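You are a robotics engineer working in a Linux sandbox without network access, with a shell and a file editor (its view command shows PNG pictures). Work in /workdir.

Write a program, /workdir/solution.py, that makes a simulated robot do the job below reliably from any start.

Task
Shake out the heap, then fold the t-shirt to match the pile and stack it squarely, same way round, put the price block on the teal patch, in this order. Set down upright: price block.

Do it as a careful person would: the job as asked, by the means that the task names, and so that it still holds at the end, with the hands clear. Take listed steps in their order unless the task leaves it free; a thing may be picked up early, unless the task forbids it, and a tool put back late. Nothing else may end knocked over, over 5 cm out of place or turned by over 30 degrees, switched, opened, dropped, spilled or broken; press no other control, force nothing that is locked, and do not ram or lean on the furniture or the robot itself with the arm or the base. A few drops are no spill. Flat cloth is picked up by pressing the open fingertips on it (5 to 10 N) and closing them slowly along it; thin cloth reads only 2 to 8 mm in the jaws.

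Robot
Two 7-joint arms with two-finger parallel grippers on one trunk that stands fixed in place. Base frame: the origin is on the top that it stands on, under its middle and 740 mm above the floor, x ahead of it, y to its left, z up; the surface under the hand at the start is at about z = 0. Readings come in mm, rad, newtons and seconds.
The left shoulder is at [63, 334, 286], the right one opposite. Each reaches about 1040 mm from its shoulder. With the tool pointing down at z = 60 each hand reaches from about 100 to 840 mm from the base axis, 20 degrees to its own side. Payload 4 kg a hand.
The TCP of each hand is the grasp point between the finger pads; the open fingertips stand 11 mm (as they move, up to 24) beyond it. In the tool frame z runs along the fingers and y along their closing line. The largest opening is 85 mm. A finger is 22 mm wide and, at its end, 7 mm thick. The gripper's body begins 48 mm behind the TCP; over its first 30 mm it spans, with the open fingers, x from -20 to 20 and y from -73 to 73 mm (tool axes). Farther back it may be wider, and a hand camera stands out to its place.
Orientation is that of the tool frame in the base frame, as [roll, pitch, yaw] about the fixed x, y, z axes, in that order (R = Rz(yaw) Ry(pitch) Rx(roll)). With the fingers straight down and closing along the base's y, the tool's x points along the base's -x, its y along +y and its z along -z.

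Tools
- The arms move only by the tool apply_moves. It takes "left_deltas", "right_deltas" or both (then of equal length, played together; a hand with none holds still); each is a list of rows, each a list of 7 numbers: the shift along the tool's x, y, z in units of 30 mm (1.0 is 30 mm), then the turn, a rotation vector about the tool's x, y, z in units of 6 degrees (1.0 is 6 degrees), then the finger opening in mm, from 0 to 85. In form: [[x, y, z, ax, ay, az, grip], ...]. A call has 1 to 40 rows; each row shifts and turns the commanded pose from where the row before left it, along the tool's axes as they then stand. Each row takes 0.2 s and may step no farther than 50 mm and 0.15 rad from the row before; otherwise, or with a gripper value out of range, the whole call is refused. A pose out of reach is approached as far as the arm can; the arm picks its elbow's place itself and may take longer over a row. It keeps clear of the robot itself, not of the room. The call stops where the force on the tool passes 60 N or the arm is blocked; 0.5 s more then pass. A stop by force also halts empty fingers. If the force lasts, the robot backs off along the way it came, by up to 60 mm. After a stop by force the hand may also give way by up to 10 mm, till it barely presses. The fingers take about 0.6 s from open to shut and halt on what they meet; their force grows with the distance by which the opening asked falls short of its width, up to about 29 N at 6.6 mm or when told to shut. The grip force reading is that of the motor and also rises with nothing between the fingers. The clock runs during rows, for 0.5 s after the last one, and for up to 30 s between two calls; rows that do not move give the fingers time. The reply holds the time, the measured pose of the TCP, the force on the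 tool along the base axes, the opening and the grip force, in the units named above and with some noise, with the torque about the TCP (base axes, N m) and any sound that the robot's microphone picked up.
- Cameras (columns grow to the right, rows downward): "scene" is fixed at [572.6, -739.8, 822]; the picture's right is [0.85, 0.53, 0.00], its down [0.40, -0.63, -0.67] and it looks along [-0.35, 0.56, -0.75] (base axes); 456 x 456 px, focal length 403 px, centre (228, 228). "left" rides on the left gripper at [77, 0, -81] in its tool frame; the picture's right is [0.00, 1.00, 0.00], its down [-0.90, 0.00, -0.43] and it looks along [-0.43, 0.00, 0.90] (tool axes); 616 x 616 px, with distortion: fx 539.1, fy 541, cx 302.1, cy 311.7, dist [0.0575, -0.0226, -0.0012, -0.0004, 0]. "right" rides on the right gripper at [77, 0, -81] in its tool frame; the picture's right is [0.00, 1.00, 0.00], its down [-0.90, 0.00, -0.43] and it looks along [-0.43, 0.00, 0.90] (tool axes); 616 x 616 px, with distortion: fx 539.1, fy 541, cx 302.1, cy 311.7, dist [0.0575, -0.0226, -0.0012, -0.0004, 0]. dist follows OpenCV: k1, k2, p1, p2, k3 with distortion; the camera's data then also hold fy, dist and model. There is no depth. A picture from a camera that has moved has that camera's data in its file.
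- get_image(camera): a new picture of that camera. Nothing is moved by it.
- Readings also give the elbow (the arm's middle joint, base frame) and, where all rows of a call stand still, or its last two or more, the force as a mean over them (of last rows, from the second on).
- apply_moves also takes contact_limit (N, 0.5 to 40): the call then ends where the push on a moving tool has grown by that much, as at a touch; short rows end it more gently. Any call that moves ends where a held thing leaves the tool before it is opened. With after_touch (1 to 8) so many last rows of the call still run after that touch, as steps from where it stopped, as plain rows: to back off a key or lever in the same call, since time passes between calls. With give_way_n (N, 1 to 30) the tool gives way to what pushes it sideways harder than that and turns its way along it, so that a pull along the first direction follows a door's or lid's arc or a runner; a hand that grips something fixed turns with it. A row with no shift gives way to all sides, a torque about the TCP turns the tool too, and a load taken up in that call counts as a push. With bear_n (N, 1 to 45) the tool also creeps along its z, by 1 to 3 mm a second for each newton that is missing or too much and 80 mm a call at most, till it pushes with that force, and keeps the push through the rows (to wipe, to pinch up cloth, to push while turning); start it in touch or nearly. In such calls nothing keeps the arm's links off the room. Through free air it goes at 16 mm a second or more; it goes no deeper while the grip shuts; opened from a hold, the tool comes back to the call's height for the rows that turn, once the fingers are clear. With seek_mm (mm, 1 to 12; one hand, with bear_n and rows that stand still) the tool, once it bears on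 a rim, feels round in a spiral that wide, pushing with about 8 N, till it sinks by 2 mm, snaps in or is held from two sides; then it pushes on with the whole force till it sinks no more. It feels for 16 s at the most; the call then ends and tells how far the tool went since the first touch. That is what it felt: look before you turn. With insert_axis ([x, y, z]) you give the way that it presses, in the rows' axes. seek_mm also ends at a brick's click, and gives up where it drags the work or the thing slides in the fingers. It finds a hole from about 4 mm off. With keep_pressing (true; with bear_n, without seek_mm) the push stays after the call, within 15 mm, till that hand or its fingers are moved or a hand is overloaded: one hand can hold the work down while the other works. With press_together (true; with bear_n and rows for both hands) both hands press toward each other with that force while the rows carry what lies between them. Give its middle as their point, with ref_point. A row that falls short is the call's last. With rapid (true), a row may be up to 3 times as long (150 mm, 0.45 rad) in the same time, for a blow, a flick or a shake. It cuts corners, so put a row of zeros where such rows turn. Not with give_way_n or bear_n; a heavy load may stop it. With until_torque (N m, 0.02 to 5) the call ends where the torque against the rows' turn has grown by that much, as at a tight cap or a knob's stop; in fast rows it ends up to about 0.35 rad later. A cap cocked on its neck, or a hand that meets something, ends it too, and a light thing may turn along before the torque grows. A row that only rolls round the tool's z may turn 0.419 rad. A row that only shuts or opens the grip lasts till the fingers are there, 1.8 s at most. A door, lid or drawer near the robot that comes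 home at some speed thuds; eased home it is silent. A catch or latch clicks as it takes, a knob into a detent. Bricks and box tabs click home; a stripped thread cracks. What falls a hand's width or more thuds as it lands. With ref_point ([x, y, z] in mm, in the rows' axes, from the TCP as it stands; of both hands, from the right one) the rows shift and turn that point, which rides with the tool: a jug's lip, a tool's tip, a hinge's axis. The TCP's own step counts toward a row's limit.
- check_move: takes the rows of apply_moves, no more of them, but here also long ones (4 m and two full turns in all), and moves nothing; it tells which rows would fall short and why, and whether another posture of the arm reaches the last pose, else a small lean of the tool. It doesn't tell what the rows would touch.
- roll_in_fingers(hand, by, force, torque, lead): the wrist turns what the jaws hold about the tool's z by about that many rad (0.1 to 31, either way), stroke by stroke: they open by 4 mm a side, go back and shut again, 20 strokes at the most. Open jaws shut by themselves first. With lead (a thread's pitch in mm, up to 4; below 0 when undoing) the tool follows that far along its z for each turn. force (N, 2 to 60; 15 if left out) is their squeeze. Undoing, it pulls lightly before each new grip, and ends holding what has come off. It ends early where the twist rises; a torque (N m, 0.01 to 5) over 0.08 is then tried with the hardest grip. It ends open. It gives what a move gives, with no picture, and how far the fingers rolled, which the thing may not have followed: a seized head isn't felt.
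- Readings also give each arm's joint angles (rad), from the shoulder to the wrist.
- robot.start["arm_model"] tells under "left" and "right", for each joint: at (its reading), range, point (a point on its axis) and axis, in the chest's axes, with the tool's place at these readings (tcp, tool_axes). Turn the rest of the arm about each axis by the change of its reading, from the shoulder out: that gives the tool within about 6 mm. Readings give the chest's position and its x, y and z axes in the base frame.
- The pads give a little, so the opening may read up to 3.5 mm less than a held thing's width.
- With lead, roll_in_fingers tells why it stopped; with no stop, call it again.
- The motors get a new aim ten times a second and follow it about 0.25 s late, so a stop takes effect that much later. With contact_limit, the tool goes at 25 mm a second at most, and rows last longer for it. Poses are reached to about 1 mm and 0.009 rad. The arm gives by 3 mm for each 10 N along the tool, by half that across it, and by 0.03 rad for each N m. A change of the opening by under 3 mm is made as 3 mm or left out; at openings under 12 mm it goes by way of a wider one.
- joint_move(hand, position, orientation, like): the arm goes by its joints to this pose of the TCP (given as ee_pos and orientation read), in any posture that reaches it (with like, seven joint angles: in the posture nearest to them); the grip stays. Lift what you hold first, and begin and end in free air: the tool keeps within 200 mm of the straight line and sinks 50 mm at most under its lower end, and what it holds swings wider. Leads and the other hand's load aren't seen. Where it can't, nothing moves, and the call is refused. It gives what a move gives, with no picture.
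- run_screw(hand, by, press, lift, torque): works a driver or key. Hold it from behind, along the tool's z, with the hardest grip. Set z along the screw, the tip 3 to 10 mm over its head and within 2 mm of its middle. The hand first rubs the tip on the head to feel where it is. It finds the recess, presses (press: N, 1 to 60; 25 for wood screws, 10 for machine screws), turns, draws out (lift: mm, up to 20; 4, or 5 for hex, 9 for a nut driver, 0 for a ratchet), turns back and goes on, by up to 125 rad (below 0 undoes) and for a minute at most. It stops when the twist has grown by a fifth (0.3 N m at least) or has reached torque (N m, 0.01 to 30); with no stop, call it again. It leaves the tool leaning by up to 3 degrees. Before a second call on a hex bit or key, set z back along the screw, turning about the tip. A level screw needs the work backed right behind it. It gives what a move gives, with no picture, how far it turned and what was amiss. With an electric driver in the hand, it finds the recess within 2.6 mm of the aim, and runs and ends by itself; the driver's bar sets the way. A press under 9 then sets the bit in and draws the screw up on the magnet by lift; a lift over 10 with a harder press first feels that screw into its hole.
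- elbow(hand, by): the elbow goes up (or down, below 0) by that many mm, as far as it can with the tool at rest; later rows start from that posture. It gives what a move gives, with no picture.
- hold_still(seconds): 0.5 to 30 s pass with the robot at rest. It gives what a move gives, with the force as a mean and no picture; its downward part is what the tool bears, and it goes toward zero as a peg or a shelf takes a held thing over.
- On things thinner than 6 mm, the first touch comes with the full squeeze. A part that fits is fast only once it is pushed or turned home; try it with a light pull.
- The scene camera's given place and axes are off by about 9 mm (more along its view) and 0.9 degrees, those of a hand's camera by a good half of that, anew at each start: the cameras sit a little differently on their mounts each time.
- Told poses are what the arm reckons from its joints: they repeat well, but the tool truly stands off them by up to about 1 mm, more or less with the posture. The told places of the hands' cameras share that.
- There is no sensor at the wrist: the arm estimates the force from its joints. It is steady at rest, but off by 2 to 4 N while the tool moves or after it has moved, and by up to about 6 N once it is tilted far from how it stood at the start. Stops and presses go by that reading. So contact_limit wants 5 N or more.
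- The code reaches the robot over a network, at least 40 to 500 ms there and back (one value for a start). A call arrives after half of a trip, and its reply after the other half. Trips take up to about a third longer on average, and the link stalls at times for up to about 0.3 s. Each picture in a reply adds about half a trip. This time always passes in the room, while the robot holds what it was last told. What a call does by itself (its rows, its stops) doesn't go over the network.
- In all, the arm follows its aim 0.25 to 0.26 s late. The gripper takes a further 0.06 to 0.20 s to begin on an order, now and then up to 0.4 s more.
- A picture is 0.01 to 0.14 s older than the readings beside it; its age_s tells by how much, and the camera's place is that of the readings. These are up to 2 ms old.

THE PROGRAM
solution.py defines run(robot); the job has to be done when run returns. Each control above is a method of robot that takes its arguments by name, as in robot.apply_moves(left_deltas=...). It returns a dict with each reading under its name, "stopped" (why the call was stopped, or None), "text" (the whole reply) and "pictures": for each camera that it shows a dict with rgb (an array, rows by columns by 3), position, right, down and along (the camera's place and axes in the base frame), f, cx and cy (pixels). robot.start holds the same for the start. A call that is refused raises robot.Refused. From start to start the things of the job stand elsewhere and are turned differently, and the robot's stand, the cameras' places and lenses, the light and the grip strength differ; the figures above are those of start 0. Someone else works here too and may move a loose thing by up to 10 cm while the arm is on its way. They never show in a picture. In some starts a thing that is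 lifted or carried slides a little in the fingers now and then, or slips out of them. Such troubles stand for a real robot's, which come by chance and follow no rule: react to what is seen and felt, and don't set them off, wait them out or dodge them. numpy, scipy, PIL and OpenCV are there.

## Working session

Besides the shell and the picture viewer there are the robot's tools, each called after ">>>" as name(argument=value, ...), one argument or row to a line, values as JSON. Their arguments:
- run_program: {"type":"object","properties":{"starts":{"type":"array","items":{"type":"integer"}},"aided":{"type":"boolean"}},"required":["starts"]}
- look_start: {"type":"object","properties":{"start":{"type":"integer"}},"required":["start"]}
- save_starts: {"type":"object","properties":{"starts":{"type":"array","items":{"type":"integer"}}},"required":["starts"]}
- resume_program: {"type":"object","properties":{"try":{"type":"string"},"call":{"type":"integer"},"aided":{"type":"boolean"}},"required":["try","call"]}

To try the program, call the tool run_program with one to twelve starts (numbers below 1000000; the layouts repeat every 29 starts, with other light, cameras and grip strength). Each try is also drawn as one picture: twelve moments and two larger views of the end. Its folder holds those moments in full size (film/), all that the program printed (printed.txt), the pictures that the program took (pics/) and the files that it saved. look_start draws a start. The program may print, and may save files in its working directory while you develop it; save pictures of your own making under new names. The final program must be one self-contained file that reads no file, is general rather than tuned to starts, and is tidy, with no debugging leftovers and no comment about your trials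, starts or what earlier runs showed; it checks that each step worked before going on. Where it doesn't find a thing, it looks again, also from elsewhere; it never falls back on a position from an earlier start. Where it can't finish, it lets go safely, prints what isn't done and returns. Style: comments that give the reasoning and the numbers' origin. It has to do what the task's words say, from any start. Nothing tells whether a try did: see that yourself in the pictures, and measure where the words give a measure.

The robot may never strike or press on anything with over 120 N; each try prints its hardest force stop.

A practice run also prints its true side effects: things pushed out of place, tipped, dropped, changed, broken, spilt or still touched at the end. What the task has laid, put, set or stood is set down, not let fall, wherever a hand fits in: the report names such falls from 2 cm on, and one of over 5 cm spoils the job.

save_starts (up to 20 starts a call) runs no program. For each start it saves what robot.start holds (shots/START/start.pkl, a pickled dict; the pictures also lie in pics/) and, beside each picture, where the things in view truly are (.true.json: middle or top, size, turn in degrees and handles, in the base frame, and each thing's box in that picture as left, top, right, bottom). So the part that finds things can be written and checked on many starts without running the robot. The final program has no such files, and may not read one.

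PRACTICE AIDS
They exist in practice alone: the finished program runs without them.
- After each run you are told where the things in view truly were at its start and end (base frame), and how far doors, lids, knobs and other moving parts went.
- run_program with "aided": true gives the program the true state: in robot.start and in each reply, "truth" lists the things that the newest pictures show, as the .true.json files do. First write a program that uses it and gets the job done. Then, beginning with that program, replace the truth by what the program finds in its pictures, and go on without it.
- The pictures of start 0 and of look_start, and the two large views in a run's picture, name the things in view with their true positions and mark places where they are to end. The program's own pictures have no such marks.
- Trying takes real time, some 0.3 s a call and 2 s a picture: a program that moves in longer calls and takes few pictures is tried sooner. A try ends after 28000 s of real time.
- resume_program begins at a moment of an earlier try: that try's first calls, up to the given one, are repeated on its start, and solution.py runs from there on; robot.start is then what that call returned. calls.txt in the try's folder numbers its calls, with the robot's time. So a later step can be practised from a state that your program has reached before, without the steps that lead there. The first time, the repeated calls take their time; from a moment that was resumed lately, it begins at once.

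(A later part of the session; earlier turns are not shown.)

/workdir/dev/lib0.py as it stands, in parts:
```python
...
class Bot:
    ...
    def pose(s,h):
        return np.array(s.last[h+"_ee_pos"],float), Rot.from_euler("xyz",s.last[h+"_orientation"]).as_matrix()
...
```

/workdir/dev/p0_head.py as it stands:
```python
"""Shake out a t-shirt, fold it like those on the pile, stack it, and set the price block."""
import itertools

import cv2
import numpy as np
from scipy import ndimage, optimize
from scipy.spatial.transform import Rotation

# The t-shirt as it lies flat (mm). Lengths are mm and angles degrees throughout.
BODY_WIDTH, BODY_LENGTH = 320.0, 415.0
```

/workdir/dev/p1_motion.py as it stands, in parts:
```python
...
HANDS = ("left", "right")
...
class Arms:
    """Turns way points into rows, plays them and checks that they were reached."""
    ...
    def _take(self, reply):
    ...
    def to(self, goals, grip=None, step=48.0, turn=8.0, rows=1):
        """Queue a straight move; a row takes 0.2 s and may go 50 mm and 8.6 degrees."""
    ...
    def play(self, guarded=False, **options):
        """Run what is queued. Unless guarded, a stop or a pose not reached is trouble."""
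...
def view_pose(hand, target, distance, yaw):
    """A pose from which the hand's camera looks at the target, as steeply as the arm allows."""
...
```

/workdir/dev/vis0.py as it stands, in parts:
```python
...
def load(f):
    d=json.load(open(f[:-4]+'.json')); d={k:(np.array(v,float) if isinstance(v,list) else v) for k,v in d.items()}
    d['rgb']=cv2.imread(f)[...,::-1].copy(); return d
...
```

```bash
cd /workdir && cat dev/p2_vision.py && cat dev/kin.py && cat dev/vis0.py dev/mont.py dev/ids.py | cut -c1-200 | head -120
```

```text
# ---------------------------------------------------------------------------
# Seeing
#
# Pictures are redrawn as maps of a level plane: rows run along x, columns along y.
# ---------------------------------------------------------------------------

CELL = 2.0
MAP_CORNER, MAP_SHAPE = np.array([-160.0, -1060.0]), (560, 860)
MAP_XY = MAP_CORNER + CELL * np.moveaxis(np.indices(MAP_SHAPE), 0, -1)


def project(picture, points):
    offset = np.asarray(points, float) - picture["position"]
    depth = np.maximum(offset @ picture["along"], 1e-3)
    x, y = offset @ picture["right"] / depth, offset @ picture["down"] / depth
    k1, k2, p1, p2, _ = picture.get("dist", (0, 0, 0, 0, 0))
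    r2 = np.minimum(x * x + y * y, 1.2)  # the lens model only holds within the picture
    gain = 1 + k1 * r2 + k2 * r2 * r2
    x, y = (x * gain + 2 * p1 * x * y + p2 * (r2 + 2 * x * x),
            y * gain + p1 * (r2 + 2 * y * y) + 2 * p2 * x * y)
    return np.stack([picture["cx"] + picture["f"] * x,
                     picture["cy"] + picture.get("fy", picture["f"]) * y], -1)


def disc(radius):
    size = 2 * int(round(radius / CELL)) + 1
    return cv2.getStructuringElement(cv2.MORPH_ELLIPSE, (size, size))


def morph(mask, operation, radius):
    return cv2.morphologyEx(mask.astype(np.uint8), operation, disc(radius)) > 0


def grown(mask, radius):
    return cv2.distanceTransform((~mask).astype(np.uint8), cv2.DIST_L2, 5) * CELL <= radius


def blobs(mask, least_area):
    """The connected parts of at least that many square mm, the largest first."""
    count, labels, stats, _ = cv2.connectedComponentsWithStats(mask.astype(np.uint8))
    order = 1 + np.argsort(-stats[1:count, cv2.CC_STAT_AREA])
    return [labels == i for i in order if stats[i, cv2.CC_STAT_AREA] * CELL ** 2 >= least_area]


def area(mask):
    return np.count_nonzero(mask) * CELL ** 2


def middle(mask):
    return MAP_XY[mask].mean(0)


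def outline(mask):
    contours, _ = cv2.findContours(mask.astype(np.uint8), cv2.RETR_EXTERNAL, cv2.CHAIN_APPROX_NONE)
    return MAP_CORNER + CELL * max(contours, key=len)[:, 0, ::-1]


def polygon(corners):
    mask = np.zeros(MAP_SHAPE, np.uint8)
    cv2.fillPoly(mask, [np.round((np.asarray(corners) - MAP_CORNER) / CELL)[:, ::-1].astype(np.int32)], 1)
    return mask > 0


def value_at(layer, points):
    index = np.round((np.asarray(points) - MAP_CORNER) / CELL).astype(int)
    return layer[np.clip(index[..., 0], 0, MAP_SHAPE[0] - 1), np.clip(index[..., 1], 0, MAP_SHAPE[1] - 1)]


class View:
    """One picture as a map at a height, with its colours told apart.

    Colours are the logarithms of red/green and green/blue, less those of the grey table in the
    same camera, which takes out light and colour cast. In these terms the shirts are
    (0.15, 0.65), the floor (0.2, 0.22), the board (0.31, 0.25), the price block (0.27, 0.4),
    kraft card (0.2, 0.42) and teal (-0.64, 0)."""

    def __init__(self, picture, grey=None, height=4.0):
        self.picture, self.height = picture, height
        pixels = project(picture, np.dstack([MAP_XY, np.full(MAP_SHAPE, height)])).astype(np.float32)
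        rgb = picture["rgb"].astype(np.float32)
        clear = np.ones(rgb.shape[:2], np.uint8)
        if "dist" in picture:  # the hand's own fingers are the dark parts low in the picture
            dark = rgb.max(2) < 0.55 * np.percentile(rgb[..., 1], 70)
            dark[:int(0.57 * len(dark))] = False
            dark = cv2.morphologyEx(dark.astype(np.uint8), cv2.MORPH_OPEN, np.ones((7, 7), np.uint8))
            _, labels = cv2.connectedComponents(dark)
            for label in set(labels[-1]) - {0}:
                hull = cv2.convexHull(cv2.findNonZero((labels == label).astype(np.uint8)))
                cv2.fillPoly(clear, [hull], 0)
            clear = cv2.erode(clear, np.ones((9, 9), np.uint8))
        self.seen = cv2.remap(clear, pixels[..., 0], pixels[..., 1], cv2.INTER_NEAREST) > 0
        self.rgb = cv2.remap(cv2.GaussianBlur(rgb, (0, 0), 0.7), pixels[..., 0], pixels[..., 1], cv2.INTER_LINEAR)
        logs = np.log(self.rgb + 4)
        colour = logs[..., :2] - logs[..., 1:]
        self.light = logs[..., 1]
        self.grey = self._table_colour(colour) if grey is None else grey
        red, yellow = np.moveaxis(colour - self.grey, -1, 0)
        self.red, self.yellowness = red, yellow
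        self.table = self.seen & (np.hypot(red, yellow) < 0.11) & (self.rgb[..., 1] > 55)
        self.yellow = self.seen & (yellow > 0.3) & (yellow - 1.5 * red > 0.23) & (red > -0.2)
        self.teal = self.seen & (red < -0.3) & (self.rgb[..., 1] > 45)

    def _table_colour(self, colour):
        """The commonest pale colour within reach in front of the robot."""
        near = self.seen & (MAP_XY[..., 0] > 110) & (MAP_XY[..., 0] < 520) & (np.abs(MAP_XY[..., 1] + 100) < 600)
        pale = colour[near & (np.abs(colour - 0.1) < 0.25).all(-1) & (self.rgb[..., 1] > 70)]
        if len(pale) < 500:
            raise Trouble("the table is not in the picture")
        grey = np.median(pale, 0)
        for radius in (0.2, 0.1, 0.06):
            close = np.linalg.norm(pale - grey, axis=1) < radius
            grey = np.median(pale[close], 0) if close.any() else grey
        return grey

    def garments(self):
        """Yellow things the size of a shirt, with their prints filled in."""
        cloth = morph(self.yellow, cv2.MORPH_OPEN, 2)
        printed = self.teal & grown(cloth, 25)
        found = []
        for part in blobs(morph(cloth, cv2.MORPH_CLOSE, 2), 4000):
            hull = polygon(cv2.convexHull(outline(part).astype(np.float32))[:, 0])
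            part = morph(part | (printed & hull), cv2.MORPH_CLOSE, 4)
            found.append(ndimage.binary_fill_holes(part))
        return found


def find_hem(shape, light):
    """The two hem corners if the hem lies out in the open: a straight edge of the body's width,
    with straight sides square to it. Its stitching tells it from a fold."""
    points = outline(shape)
    corners = cv2.approxPolyDP(points.astype(np.float32), 9, True)[:, 0]
    inside = cv2.distanceTransform(shape.astype(np.uint8), cv2.DIST_L2, 5) * CELL
    outside = cv2.distanceTransform((~shape).astype(np.uint8), cv2.DIST_L2, 5) * CELL
    off_edge = np.maximum(inside, outside) - CELL
    best = None
    for a, b in itertools.permutations(corners, 2):
        length, along = np.linalg.norm(b - a), unit(b - a)
        inward = left_of(along)
        if not 0.84 * BODY_WIDTH < length < 1.06 * BODY_WIDTH or (middle(shape) - a) @ inward < 70:
            continue
        hem = a + np.linspace(0.03, 0.97, 40)[:, None] * (b - a)
        misfit = [value_at(off_edge, hem).max()]
        for corner in (a, b):
            misfit.append(min(value_at(off_edge, corner + np.linspace(10, 110, 12)[:, None]
                                       * heading(bearing(inward) + skew)).max() for skew in range(-15, 16, 5)))
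        if misfit[0] > 16 or max(misfit[1:]) > 12:
            continue
        cost = sum(misfit) + 0.1 * abs(length - BODY_WIDTH) - 250 * stitching(inside, light, hem, inward)
        if best is None or cost < best[0]:
            best = cost, a, b
    return None if best is None else (best[1].astype(float), best[2].astype(float))


def stitching(inside, light, edge, inward):
    """How much darker than its surroundings the darkest line 10 to 24 mm within an edge is."""
    patch = edge[4:-4, None] + np.arange(-12.0, 50, CELL)[None, :, None] * inward
    patch = np.repeat(patch, 5, 0) + np.tile(np.arange(-2, 3)[:, None, None] * CELL * left_of(inward), (len(patch), 1, 1))
    depth, shade = value_at(inside, patch), value_at(light, patch)
    profile = np.array([np.median(shade[np.abs(depth - d) <= 1]) if (np.abs(depth - d) <= 1).any() else np.nan
                        for d in range(6, 32, 2)])
    return float(np.nan_to_num(np.nanmedian(profile) - np.nanmin(profile[2:10])))


def tip_of(shape, direction_score, inset=16.0):
    """Where to pinch the end of the cloth that scores highest, and the way that it points."""
    points = outline(shape)
    end = points[np.argmax(direction_score(points))]
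    distance = np.linalg.norm(MAP_XY - end, axis=-1)
    outward = unit(end - middle(shape & (distance < 60)))
    near = shape & (distance < 1.7 * inset)
    return middle(near), outward


import numpy as np, pickle
from scipy.spatial.transform import Rotation as Rot
AM=pickle.load(open('/workdir/shots/0/start.pkl','rb'))['arm_model']
def rodr(a,t):
    K=np.array([[0,-a[2],a[1]],[a[2],0,-a[0]],[-a[1],a[0],0]]); return np.eye(3)+np.sin(t)*K+(1-np.cos(t))*K@K
def fk(h,j):
    m=AM[h]; R=np.eye(3); t=np.array([0,0,285.9]); pts=[]; axs=[]
    for i in range(7):
        p=np.array(m['point'][i]); a=np.array(m['axis'][i]); a=a/np.linalg.norm(a)
        pts.append(R@p+t); axs.append(R@a)
        Q=rodr(a,j[i]-m['at'][i]); t=t+R@(p-Q@p); R=R@Q
    return R@np.array(m['tcp'])+t, R@np.array(m['tool_axes']).T, np.array(pts), np.array(axs)
def ik(h,j,p,R,k=0.0,its=30):
    j=np.array(j,float); lo,hi=np.array(AM[h]['range']).T
    for _ in range(its):
        tp,tR,pts,axs=fk(h,j)
        e=np.r_[(p-tp)/1000,Rot.from_matrix(R@tR.T).as_rotvec()*.3]
        if np.linalg.norm(e)<2e-4: break
        J=np.vstack([np.cross(axs,(tp-pts)/1000).T,axs.T*.3])
        free=np.ones(7,bool)
        for _ in range(2):
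            Jf=J*free; d=Jf.T@np.linalg.solve(Jf@Jf.T+1e-4*np.eye(6),e)
            free&=~(((j+d>hi)&(j>hi-1e-3))|((j+d<lo)&(j<lo+1e-3)))
        d*=min(1,.2/np.abs(d).max())
        j=np.clip(j+d,lo,hi)
    return j,np.linalg.norm(e)*1000
import numpy as np, cv2
def project(pic,P):
    P=np.asarray(P,float)-pic['position']
    z=P@pic['along']; zz=np.maximum(z,1e-3); x=P@pic['right']/zz; y=P@pic['down']/zz
    if 'dist' in pic:
        k1,k2,p1,p2,_=pic['dist']; r2=np.minimum(x*x+y*y,1.2); d=1+k1*r2+k2*r2*r2
        x,y=x*d+2*p1*x*y+p2*(r2+2*x*x),y*d+p1*(r2+2*y*y)+2*p2*x*y
    return np.stack([pic['cx']+pic['f']*x,pic['cy']+pic.get('fy',pic['f'])*y],-1)
def ortho(pic,x0,x1,y0,y1,s,z=0):
    X,Y=np.meshgrid(np.arange(x0,x1,s),np.arange(y0,y1,s),indexing='ij')
    uv=project(pic,np.stack([X,Y,np.full_like(X,z,dtype=float)],-1)).astype(np.float32)
    return cv2.remap(pic['rgb'],uv[...,0],uv[...,1],cv2.INTER_LINEAR)
import json,glob
def load(f):
    d=json.load(open(f[:-4]+'.json')); d={k:(np.array(v,float) if isinstance(v,list) else v) for k,v in d.items()}
    d['rgb']=cv2.imread(f)[...,::-1].copy(); return d
def grid(im,x0,y0,s,step=50):
    im=im.copy()
    for y in range(int(np.ceil(y0/step)*step),int(y0+im.shape[1]*s),step):
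        im[::6,int((y-y0)/s)]=(0,0,255); cv2.putText(im,str(y),(int((y-y0)/s)+1,10),0,0.33,(0,0,255))
    for x in range(int(np.ceil(x0/step)*step),int(x0+im.shape[0]*s),step):
        im[int((x-x0)/s),::6]=(0,0,255); cv2.putText(im,str(x),(0,int((x-x0)/s)-1),0,0.33,(0,0,255))
    return im
import sys,cv2,numpy as np,os
def mont(files,out,cols=3,size=600):
    ims=[]
    for f in files:
        im=cv2.imread(f); s=size/max(im.shape[:2]); im=cv2.resize(im,None,fx=s,fy=s,interpolation=cv2.INTER_AREA if s<1 else cv2.INTER_CUBIC)
        cv2.putText(im,'/'.join(f.split('/')[1:2]+[os.path.basename(f)[:-4]]),(4,14),0,0.45,(0,0,255),1,cv2.LINE_AA); ims.append(im)
    H=max(i.shape[0] for i in ims); W=max(i.shape[1] for i in ims); cols=min(cols,len(ims))
    M=np.zeros((H*((len(ims)+cols-1)//cols),W*cols,3),np.uint8)
    for k,i in enumerate(ims): M[H*(k//cols):H*(k//cols)+i.shape[0],W*(k%cols):W*(k%cols)+i.shape[1]]=i
    cv2.imwrite(out,M)
if __name__=='__main__': mont(sys.argv[3:],'/workdir/tmp/m.png',int(sys.argv[1]),int(sys.argv[2]))
START_IDS={6548: 0, 6557: 1, 12410: 2, 2969: 3, 19029: 4, 22059: 5, 10903: 6, 18113: 7, 5290: 8, 7777: 9, 18175: 10, 17243: 11, 9825: 12, 8211: 13, 17864: 14, 18105: 15, 19127: 16, 12620: 17, 18434: 1
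def start_id(robot): return START_IDS.get(int(round(robot.start["pictures"]["scene"]["position"].sum()*10)),-1)
```

```bash
cd /workdir && cat dev/e3.py | head -150; ls runs/006_start0 runs/006_start0/pics runs/006_start0/film; cat runs/006_start0/calls.txt | cut -c1-160
```

```text
def run(robot):
    b=Bot(robot); sid=start_id(robot)
    t=b.truth; c=np.array(t['own_corners'])
    pile=[x for x in robot.start['truth'] if x['name']=='shirt board'][0]['centre']
    blk=pile[0]+240   # table edge, roughly
    yl=pile[1]-170
    d=unit((c[2]-t['centre'])[:2])
    q=pinch_pose('right',c[2][:2]+d*3,ang(d)+90,near=100)
    b.go(right=up('right',q,200),left=reach('left',[400,100,400],100),fast=True)
    pinch(b,{'right':q},w=45)
    yaw=b.q['right'][3]
    R=lambda *p:reach('right',p,yaw)
    b.go(right=[R(q[0],q[1],300),R(400,yl-100,540)],what='lift',fast=True)
    b.go(right=[R(400,yl-60,430),R(400,yl-300,150),R(400,yl-560,40)],what='lay')
    b.go(left=view_pose('left',[380,yl-230],550),fast=True)
    b.look('left','cone')
    c=np.array(b.truth['own_corners']); 
    d=unit((c[3]-b.q['right'][:3])[:2])
    q=pinch_pose('left',c[3][:2]-d*8,ang(d)+90,near=b.q['left'][3])
    pinch(b,{'left':q})
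    yL=b.q['left'][3]
    L=lambda *p:reach('left',p,yL)
    yc=yl-260; S=215
    b.go(left=[L(q[0],q[1],150),L(400,yc+S,450)],right=[R(400,yl-560,150),R(400,yc-S,450)],what='lift2')
    b.look('scene','hang'); 
    P={h:[b.q[h]+[dx,0,0,0,0,0] for dx in [60,60,-60,-60,60,60,-60,-60,0,0]] for h in HANDS}
    b.play(P,what='shake',rapid=True)
    b.look('scene','shaken')
    if sid%2==0:
        pts=[(blk+70,440),(blk+70,60),(blk-30,45),(180,40)]
    else:
        pts=[(blk+30,440),(blk+10,300),(blk-200,100),(180,40)]
    b.go(left=[L(x,yc+S,z) for x,z in pts],right=[R(x,yc-S,z) for x,z in pts],what='drag')
    b.play({h:[b.q[h]]*3 for h in HANDS},{h:40 for h in HANDS},what='open')
    b.go(left=[L(180,yc+S,150),L(350,100,350)],right=[R(180,yc-S,200),view_pose('right',[370,yc],680)],grips={h:85 for h in HANDS},fast=True)
    b.look('right','flat')
runs/006_start0:
calls.txt
film
film.png
log.txt
look001_left.pkl
look002_scene.pkl
look003_scene.pkl
look004_right.pkl
pics
printed.txt
solution.py
v01_cone.png
v02_hang.png
v03_shaken.png
v04_flat.png

runs/006_start0/film:
00_0s.png
01_14s.png
02_22s.png
03_29s.png
04_36s.png
05_36s.png
06_36s.png
07_42s.png
08_43s.png
09_50s.png
10_55s.png
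11_55s.png

runs/006_start0/pics:
000_left.json
000_left.png
000_right.json
000_right.png
000_scene.json
000_scene.png
009_left.json
009_left.png
015_scene.json
015_scene.png
018_scene.json
018_scene.png
024_right.json
024_right.png
1 2.9 s apply_moves
2 4.7 s apply_moves
3 14.0 s apply_moves
4 17.3 s apply_moves
5 22.2 s apply_moves
6 24.9 s apply_moves
7 25.3 s get_image
8 28.6 s apply_moves
9 32.2 s apply_moves
10 35.8 s apply_moves
11 36.2 s get_image
12 42.1 s apply_moves
13 42.5 s get_image
14 49.6 s apply_moves
15 51.5 s apply_moves
16 54.7 s apply_moves
17 55.1 s get_image
```

View /workdir/start0/pics/000_scene.png

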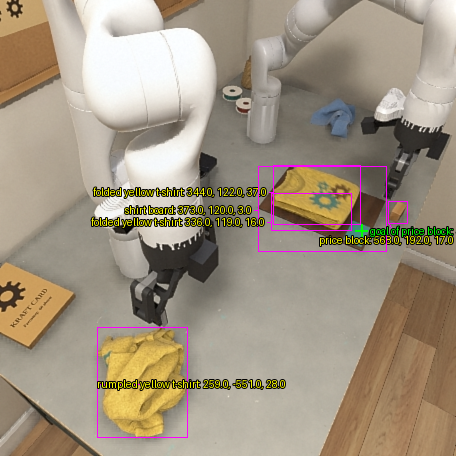

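```bash
cd /workdir && python3 dev/mont.py 4 400 runs/006_start0/v01_cone.png runs/006_start0/v02_hang.png runs/006_start0/v03_shaken.png runs/006_start0/v04_flat.png runs/006_start2/v01_cone.png runs/006_start2/v04_flat.png runs/006_start4/v01_cone.png runs/006_start4/v04_flat.png runs/006_start11/v01_cone.png runs/006_start11/v04_flat.png runs/006_start22/v01_cone.png runs/006_start22/v04_flat.png; cat dev/lib1.py | head -150
```

```text
import time, pickle
import numpy as np, cv2
from scipy.spatial.transform import Rotation as Rot

HANDS=("left","right")
SH={"left":np.array([60.,330,286]),"right":np.array([60.,-330,286])}
DOWN=np.diag([-1.,1.,-1.])
def unit(v):
    v=np.asarray(v,float); return v/max(np.linalg.norm(v),1e-9)
def vec(a): return np.array([np.cos(np.radians(a)),np.sin(np.radians(a))])
def ang(v): return float(np.degrees(np.arctan2(v[1],v[0])))
def rot(q):
    """q = x y z yaw leanx leany"""
    return (Rot.from_rotvec(np.radians([q[5],-q[4],0]))*Rot.from_rotvec([0,0,np.radians(q[3])])).as_matrix()@DOWN
def azim(h,q):
    return ang((np.array(q[:3])-310*rot(q)[:,2]-SH[h])[:2])
def from_reading(h,p,rpy):
    R=Rot.from_euler("xyz",rpy).as_matrix(); z=R[:,2]
    lean=unit(z[:2])*np.degrees(np.arccos(np.clip(-z[2],-1,1)))
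    M=Rot.from_rotvec(np.radians([lean[1],-lean[0],0])).as_matrix().T@R@DOWN
    return np.array([*p,ang(M[:2,0]),*lean])
def margin(h,q):
    z=rot(q)[:,2]; w=np.array(q[:3])-310*z-SH[h]; d=np.linalg.norm(w); rho=np.hypot(*w[:2])
    phi=np.arctan2(w[2],rho)-np.arccos(np.clip((d*d+314.4**2-420.8**2)/(2*d*314.4),-1,1))
    fore=np.array([*(unit(w[:2])*np.cos(phi)),np.sin(phi)])
    j6=np.degrees(np.arccos(np.clip(fore@z,-1,1)))
    return min(715-d,d-265,(112-j6)*4,rho-120)
def reach(h,p,yaw,lean=(0,0),axis=None):
    """pose at p with the least extra lean that the arm reaches"""
    p=np.array(p,float); axis=unit((p-SH[h])[:2]) if axis is None else axis
    best=None
    for t in sorted(range(-50,86,2),key=abs):
        q=np.array([*p,yaw,*(np.array(lean)+t*axis)]); m=margin(h,q)
        if best is None or m>best[0]: best=m,q
        if m>=0: return q
    print('unreachable',h,p,best[0])
    return best[1]
def wrap_yaw(h,p,yaw,period=360,near=None):
    az=ang((np.array(p)-SH[h])[:2]); near=az+180 if near is None else near
    c=[y for y in yaw+period*np.arange(-4,5) if az+15<=y<=az+345] or [az+180+(yaw-az)%360-180]
    return min(c,key=lambda y:abs(y-near))

class Bot:
    def __init__(s,robot):
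        s.r=robot; s.last=robot.start; s.n=0; s.calls=0
        s.grip={h:float(np.clip(round(robot.start[h+"_gripper_width"]),0,85)) for h in HANDS}
        for h in HANDS:
            if s.grip[h]<12: s.grip[h]=0.
        s.t0=time.time(); s.q={}
        for h in HANDS:
            q=from_reading(h,s.last[h+"_ee_pos"],s.last[h+"_orientation"])
            j7=np.degrees(s.last[h+"_joint angles"][6])*(1 if h=="left" else -1)
            want=azim(h,q)+180-j7
            q[3]+=360*round((want-q[3])/360); s.q[h]=q
        s.take_truth(robot.start)
    def take_truth(s,rep):
        for t in rep.get('truth') or []:
            if 'own_corners' in t: s.truth=t; return True
    def note(s,rep,what=""):
        s.last={**s.last,**rep}
        I=lambda v:[int(round(x)) for x in v]
        s.calls+=1
        if 'time' in rep:
            for h in HANDS:
                q=from_reading(h,rep[h+"_ee_pos"],rep[h+"_orientation"]); q[3]+=360*round((s.q[h][3]-q[3])/360); s.q[h]=q
        s.log(f"#{s.calls} [{time.time()-s.t0:4.0f}s t={rep.get('time')}] {what} {(rep.get('stopped') or '')[:90]}",
              *([f"{h[0].upper()}{I(s.q[h])} f{I(rep[h+'_force'])} w={rep.get(h+'_gripper_width')}" for h in HANDS] if 'time' in rep else []),
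              *[l for l in rep.get('text','').split('\n') if ':' not in l[:26] and 'allow a turn' not in l and not l.startswith('stopped') and l!='taken'])
        if s.take_truth(rep) and 'time' not in rep:
            t=s.truth; s.log('     ',[I(c) for c in t['own_corners']],'neck',I(t['neck']),'open',t['lies_open'],'top',t['top_z'])
        return rep
    def log(s,*a):
        with open('log.txt','a') as f: print(*a,file=f)
    def play(s,paths,grips=None,what="",**kw):
        N=len(next(iter(paths.values())))
        G={h:np.broadcast_to((grips or {}).get(h,s.grip[h]),N) for h in paths}
        for i in range(0,N,40):
            args={}
            for h,P in paths.items():
                p,R=s.q[h][:3],rot(s.q[h]); rows=[]
                for q,g in zip(P[i:i+40],G[h][i:i+40]):
                    Q=rot(q); rows.append([float(x) for x in [*(R.T@(q[:3]-p)/30),*(Rot.from_matrix(R.T@Q).as_rotvec()/np.radians(6)),g]]); p,R=q[:3],Q
                args[h+"_deltas"]=rows; s.grip[h]=rows[-1][6]
            prev=dict(s.q)
            for h,P in paths.items(): s.q[h]=np.array(P[i:i+40][-1])
            rep=s.note(s.r.apply_moves(**args,**kw),what)
            if rep['stopped']: break
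        return rep
    def path(s,goals,step=45.,turn=7.5,start=None):
        out={h:[] for h in goals}; cur=dict(start or s.q)
        for k in range(len(next(iter(goals.values())))):
            m=1
            for h in goals:
                d=goals[h][k]-cur[h]
                m=max(m,int(np.ceil(np.linalg.norm(d[:3])/step)),int(np.ceil(np.linalg.norm(d[3:])/turn)))
            for h in goals:
                for i in range(1,m+1):
                    q=cur[h]+(goals[h][k]-cur[h])*i/m
                    out[h].append(q)
                cur[h]=goals[h][k]
        return out
    def go(s,step=45.,turn=7.5,grips=None,what="",opts={},fast=False,**goals):
        goals={h:(g if isinstance(g,list) else [g]) for h,g in goals.items()}
        if fast: step,turn,opts=80,14,{**opts,'rapid':True}
        return s.play(s.path(goals,step,turn),grips,what,**opts)
    def look(s,cam,name=''):
        rep=s.r.get_image(camera=cam); s.note(rep,"look "+cam+" "+name)
        p=rep['pictures'][cam]; s.n+=1
        pickle.dump((p,{k:v for k,v in rep.items() if k!='pictures'}),open(f"look{s.n:03d}_{cam}.pkl","wb"))
        cv2.imwrite(f"v{s.n:02d}_{name or cam}.png",p['rgb'][...,::-1])
        return p

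def view_pose(h,target,height=600):
    """camera on the outer side, looking at target from as nearly above as reach allows"""
    t=np.array([*target[:2],0.]); az=ang((t-SH[h])[:2]); r=vec(az); best=None
    for hh in range(int(height),250,-25):
        for tilt in range(-30,41,5):
            q=np.array([0,0,0,az+180,*(r*(25.5+tilt))]); R=rot(q)
            cam=t-R@np.array([-.43,0,.903])*hh
            q[:3]=cam-R@np.array([77,0,-81.])
            cost=abs(tilt)*6+height-hh
            if margin(h,q)>=0 and (best is None or cost<best[0]): best=cost,q
    return best[1]
def pinch_pose(h,xy,closing,z=26,near=None):
    p=np.array([xy[0],xy[1],z]); yaw=wrap_yaw(h,p,closing+90,180,near)
    ax=vec(yaw); r=unit((p-SH[h])[:2]); ax=ax if ax@r>0 else -ax
    q=reach(h,p,yaw,axis=ax)
    t=np.radians(np.hypot(*q[4:])); u=unit(q[4:])
    q[:2]-=u*(24*np.sin(t)-11*(1-np.cos(t))*0); q[2]=z-24+24*np.cos(t)+11*np.sin(t)
    return q
def up(h,q,dz): return reach(h,q[:3]+[0,0,dz],q[3],q[4:])
def pinch(b,qs,w=36,force=7):
    b.go(**{h:[up(h,q,90),q+[0,0,5,0,0,0]] for h,q in qs.items()},grips={h:w for h in qs},what='approach',fast=True)
    b.play({h:[b.q[h]]*6 for h in qs},{h:[w,w,w*.67,w*.33,0,0] for h in qs},what='pinch',bear_n=force)
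```

View /workdir/tmp/m.png

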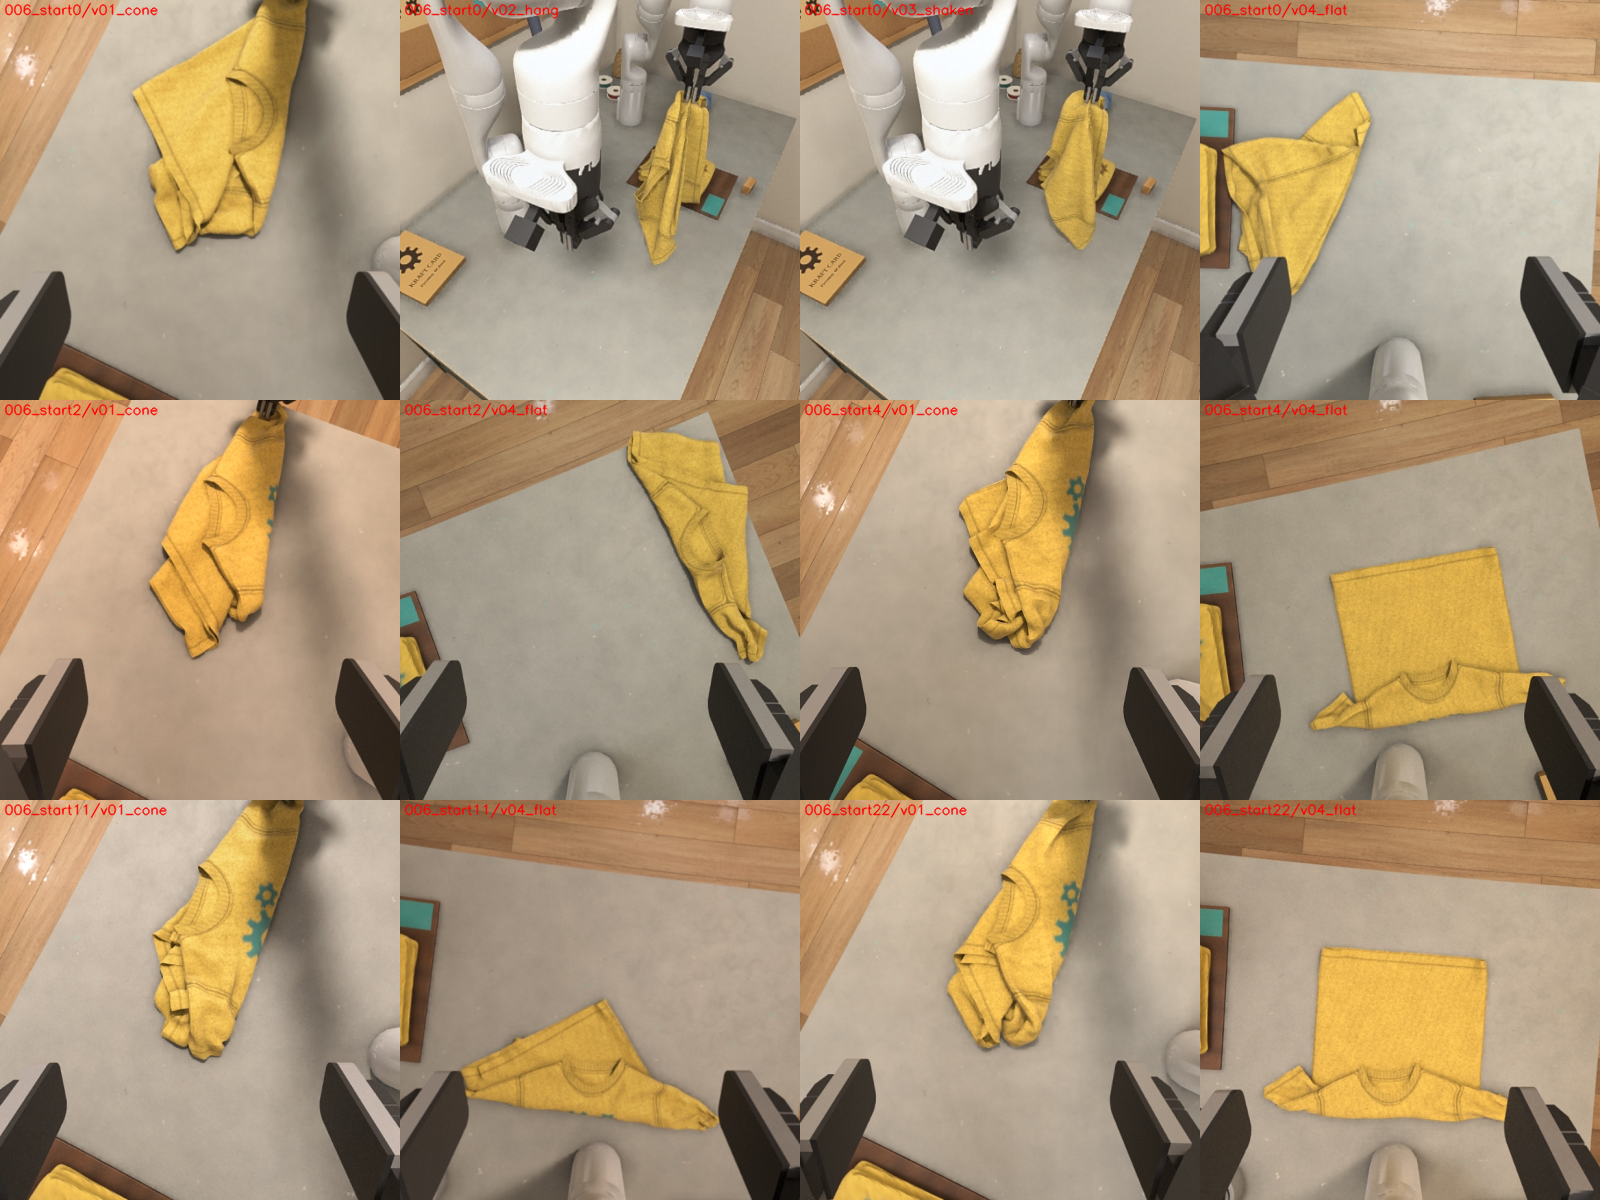

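```bash
cd /workdir && python3 - <<'E'
import json,pickle,numpy as np
for s in range(29):
    T=json.load(open(f'shots/{s}/pics/000_scene.true.json'))
    T=T if isinstance(T,list) else T.get('things',T)
    if s==0: print(json.dumps(T)[:1800])
    st=pickle.load(open(f'shots/{s}/start.pkl','rb'))
    o=[]
    for t in T:
        n=t['name']
        if 'board' in n or 'block' in n or 'rumpled' in n: o.append((n[:5],[int(v) for v in t.get('centre',[0,0])[:2]],t.get('yaw_deg',t.get('turn_deg'))))
    print(s,o,np.round(st['left_ee_pos']),np.round(st['right_ee_pos']))
E
grep -h "open" runs/006_start4/log.txt runs/006_start22/log.txt | tail -8
```

```text
[{"name": "rumpled yellow t-shirt", "centre": [259.0, -551.0, 28.0], "corners": [[361.0, -614.0, 13.0], [259.0, -439.0, 11.0], [137.0, -520.0, 7.0], [270.0, -650.0, 38.0]], "top_z": 73.0, "own_corners": [[324.0, -559.0, 2.0], [283.0, -477.0, 2.0], [249.0, -455.0, 1.0], [315.0, -626.0, 1.0]], "lies_open": 0.2, "neck": [158.0, -545.0, 2.0], "box": [97, 327, 187, 437]}, {"name": "price block", "centre": [568.0, 192.0, 17.0], "size": [50.0, 26.0, 34.0], "yaw": 85.0, "tilt": 0, "foot_top_z": [0.0, 34.0], "box": [388, 201, 407, 223]}, {"name": "teal patch", "top": [497.0, 63.0, 6.0], "size": [80.0, 50.0], "yaw": 91.0}, {"name": "folded yellow t-shirt", "centre": [344.0, 122.0, 37.0], "size": [189.0, 229.0, 21.0], "yaw": 92.0, "tilt": 0, "foot_top_z": [27.0, 48.0], "box": [273, 165, 360, 224]}, {"name": "shirt board", "centre": [373.0, 120.0, 3.0], "size": [220.0, 310.0, 6.0], "yaw": 91.0, "tilt": 0, "foot_top_z": [0.0, 6.0], "box": [258, 166, 386, 251]}, {"name": "folded yellow t-shirt", "centre": [336.0, 119.0, 16.0], "size": [189.0, 229.0, 21.0], "yaw": 91.0, "tilt": 0, "foot_top_z": [4.0, 28.0], "box": [271, 193, 351, 230]}]
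0 [('rumpl', [259, -551], None), ('price', [568, 192], None), ('shirt', [373, 120], None)] [542. -45. 296.] [ 360. -514.  350.]
1 [('rumpl', [114, -630], None), ('price', [456, 133], None), ('shirt', [268, -27], None)] [451. -89. 310.] [ 373. -471.  351.]
2 [('rumpl', [233, -649], None), ('price', [545, 137], None), ('shirt', [370, -31], None)] [458. -46. 367.] [ 398. -473.  309.]
3 [('rumpl', [262, -625], None), ('price', [561, 94], None), ('shirt', [370, -10], None)] [454. -75. 368.] [ 445. -607.  286.]
4 [('rumpl', [305, -647], None), ('price', [568, 110], None), ('shirt', [373, 32], None)] [459. -31. 368.] [ 481. -608.  260.]
5 [('rumpl', [198, -539], None), ('price', [568, 213], None), ('shirt', [370, 141], None)] [543.   0. 287.] [ 416. -627.  291.]
6 [('rumpl', [225, -579], None), ('price', [548, 179], None), ('shirt', [372, 16], None)] [460.  -4. 368.] [ 417. -448.  354.]
7 [('rumpl', [235, -515], None), ('price', [562, 215], None), ('shirt', [368, 119], None)] [459. -10. 368.] [ 423. -516.  290.]
8 [('rumpl', [254, -634], None), ('price', [568, 128], None), ('shirt', [379, 2], None)] [456. -66. 368.] [ 385. -495.  338.]
9 [('rumpl', [170, -618], None), ('price', [468, 110], None), ('shirt', [281, -2], None)] [459. -30. 362.] [ 358. -515.  342.]
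10 [('rumpl', [524, -376], None), ('price', [254, 406], None), ('shirt', [198, 179], None)] [421. 183. 341.] [ 469. -276.  289.]
11 [('rumpl', [281, -539], None), ('price', [566, 242], None), ('shirt', [370, 140], None)] [456. -56. 368.] [ 437. -612.  315.]
12 [('rumpl', [244, -718], None), ('price', [568, 10], None), ('shirt', [371, -64], None)] [458. -40. 367.] [ 463. -554.  293.]
13 [('rumpl', [218, -653], None), ('price', [468, 124], None), ('shirt', [278, 28], None)] [453. -78. 351.] [ 447. -477.  330.]
14 [('rumpl', [163, -613], None), ('price', [442, 141], None), ('shirt', [277, -36], None)] [456. -63. 368.] [ 434. -512.  342.]
15 [('rumpl', [238, -655], None), ('price', [566, 92], None), ('shirt', [376, 46], None)] [459.  -2. 368.] [ 473. -512.  311.]
16 [('rumpl', [243, -639], None), ('price', [567, 125], None), ('shirt', [380, 8], None)] [454. -71. 368.] [ 362. -447.  358.]
17 [('rumpl', [239, -518], None), ('price', [554, 200], None), ('shirt', [370, 140], None)] [454. -72. 368.] [ 436. -451.  346.]
18 [('rumpl', [108, -626], None), ('price', [463, 141], None), ('shirt', [267, -21], None)] [458. -36. 367.] [ 514. -539.  269.]
19 [('rumpl', [287, -524], None), ('price', [568, 210], None), ('shirt', [383, 131], None)] [458. -40. 367.] [ 477. -520.  278.]
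20 [('rumpl', [197, -616], None), ('price', [505, 126], None), ('shirt', [319, 31], None)] [460. -10. 368.] [ 396. -418.  318.]
21 [('rumpl', [99, -596], None), ('price', [467, 125], None), ('shirt', [276, 61], None)] [460. -11. 365.] [ 351. -519.  363.]
22 [('rumpl', [327, -541], None), ('price', [564, 239], None), ('shirt', [367, 132], None)] [539. -77. 290.] [ 427. -579.  304.]
23 [('rumpl', [298, -650], None), ('price', [561, 115], None), ('shirt', [371, 23], None)] [456. -61. 367.] [ 425. -444.  312.]
24 [('rumpl', [247, -422], None), ('price', [562, 282], None), ('shirt', [372, 243], None)] [453.  78. 339.] [ 417. -349.  276.]
25 [('rumpl', [320, -564], None), ('price', [565, 180], None), ('shirt', [376, 111], None)] [455. -63. 367.] [ 426. -620.  298.]
26 [('rumpl', [238, -748], None), ('price', [568, 10], None), ('shirt', [380, -64], None)] [453. -76. 357.] [ 417. -468.  329.]
27 [('rumpl', [142, -599], None), ('price', [518, 143], None), ('shirt', [320, 94], None)] [460.  -1. 367.] [ 387. -544.  305.]
28 [('rumpl', [319, -538], None), ('price', [568, 204], None), ('shirt', [372, 112], None)] [544.  -3. 286.] [ 437. -552.  273.]
      [[476, -267, 133], [457, -569, 147], [458, -617, 425], [453, -182, 416]] neck [483, -400, 383] open 0.16 top 459.0
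#15 [ 658s t=40.5] open  L[180, -183, 40, 105, 0, 0] f[2, -2, -1] w=39.6 R[180, -616, 38, 81, 0, 0] f[0, -1, 1] w=40.0
      [[452, -276, 7], [438, -595, 12], [166, -652, 16], [183, -186, 15]] neck [227, -422, 6] open 0.73 top 32.0
      [[356, -194, 21], [420, -324, 29], [402, -601, 22], [313, -217, 10]] neck [440, -396, 21] open 0.35 top 53.0
      [[422, -159, 127], [394, -460, 133], [400, -514, 431], [396, -68, 431]] neck [441, -300, 377] open 0.19 top 446.0
      [[466, -160, 127], [466, -461, 133], [460, -514, 432], [443, -67, 431]] neck [492, -299, 377] open 0.18 top 446.0
#15 [ 704s t=43.4] open  L[179, -81, 38, 103, 0, 0] f[0, 1, 0] w=39.6 R[182, -516, 40, 107, -4, 6] f[0, 0, 1] w=39.6
      [[466, -157, 13], [469, -466, 14], [199, -544, 19], [175, -72, 14]] neck [242, -306, 6] open 0.74 top 34.0
```

```bash
cd /workdir && cat > dev/tail_log.py <<'E'


# ======================= development only =======================
import time as _time, os as _os
_T0 = _time.time()
def log(*a):
    with open('log.txt', 'a') as f: print(*a, file=f)
def I(v): return [int(round(float(x))) for x in v]
class Proxy:
    def __init__(s, r):
        s.r, s.start, s.Refused, s.n, s.truth, s.pics = r, r.start, r.Refused, 0, r.start.get('truth'), 0
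    def thing(s, name):
        return [t for t in s.truth or [] if name in t['name']]
    def __getattr__(s, name):
        def call(**kw):
            import sys
            who = [f.f_code.co_name for f in (sys._getframe(k) for k in range(1, 6) if k < len(__import__('inspect').stack(0)))
                   if f.f_code.co_name not in ('_call', 'play')][:2]
            rep = getattr(s.r, name)(**kw)
            if name != 'check_move': s.n += 1
            n = len(kw.get('left_deltas') or kw.get('right_deltas') or [])
            o = {k: v for k, v in kw.items() if 'deltas' not in k}
            parts = []
            if 'left_ee_pos' in rep:
                for h in HANDS:
                    if h + '_deltas' in kw or name != 'apply_moves':
                        a = Arms.__new__(Arms); a.pose = {}; a._take(rep)
                        parts.append(f"{h[0].upper()}{I(a.pose[h])} f{I(rep[h + '_force'])} w={rep[h + '_gripper_width']} e{int(rep[h + '_elbow'][2])}")
            extra = [l[:160] for l in rep.get('text', '').split('\n') if l and ':' not in l[:26] and 'allow a turn' not in l and not l.startswith('stopped') and l != 'taken']
            log(f"#{s.n} [{_time.time() - _T0:4.0f}s t={rep.get('time')}] {'<'.join(who)} {n or name} {o or ''} {(rep.get('stopped') or '')[:90]}", *parts, *extra)
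            if rep.get('truth'):
                s.truth = rep['truth']
                for t in s.truth:
                    if 'own_corners' in t and name == 'get_image':
                        log('      ', [I(c) for c in t['own_corners']], 'neck', I(t['neck']), 'open', t['lies_open'], 'top', t['top_z'])
            return rep
        return call
E
cat > dev/e5.py <<'E'
def run(robot):
    r=Proxy(robot); arms=Arms(r)
    arms.to({'left':view_pose('left',(350,80),620,130),'right':view_pose('right',(330,-520),620,150)},85).play()
    r.get_image(camera='left'); t=r.truth
    r.get_image(camera='right')
    th=lambda n:[x for x in t+robot.start['truth'] if n in x['name']][0]
    p=th('folded'); b=th('block')
    arms.to({'left':view_pose('left',(*p['centre'][:2],48),450,130)}).play(); r.get_image(camera='left')
    arms.to({'left':view_pose('left',(*b['centre'][:2],34),280,th('teal')['yaw']+90)}).play(); r.get_image(camera='left')
E
cat dev/p0_head.py dev/p1_motion.py dev/p2_vision.py dev/tail_log.py dev/e5.py > solution.py; python3 -c "import solution"
```

```text
(no output)
```

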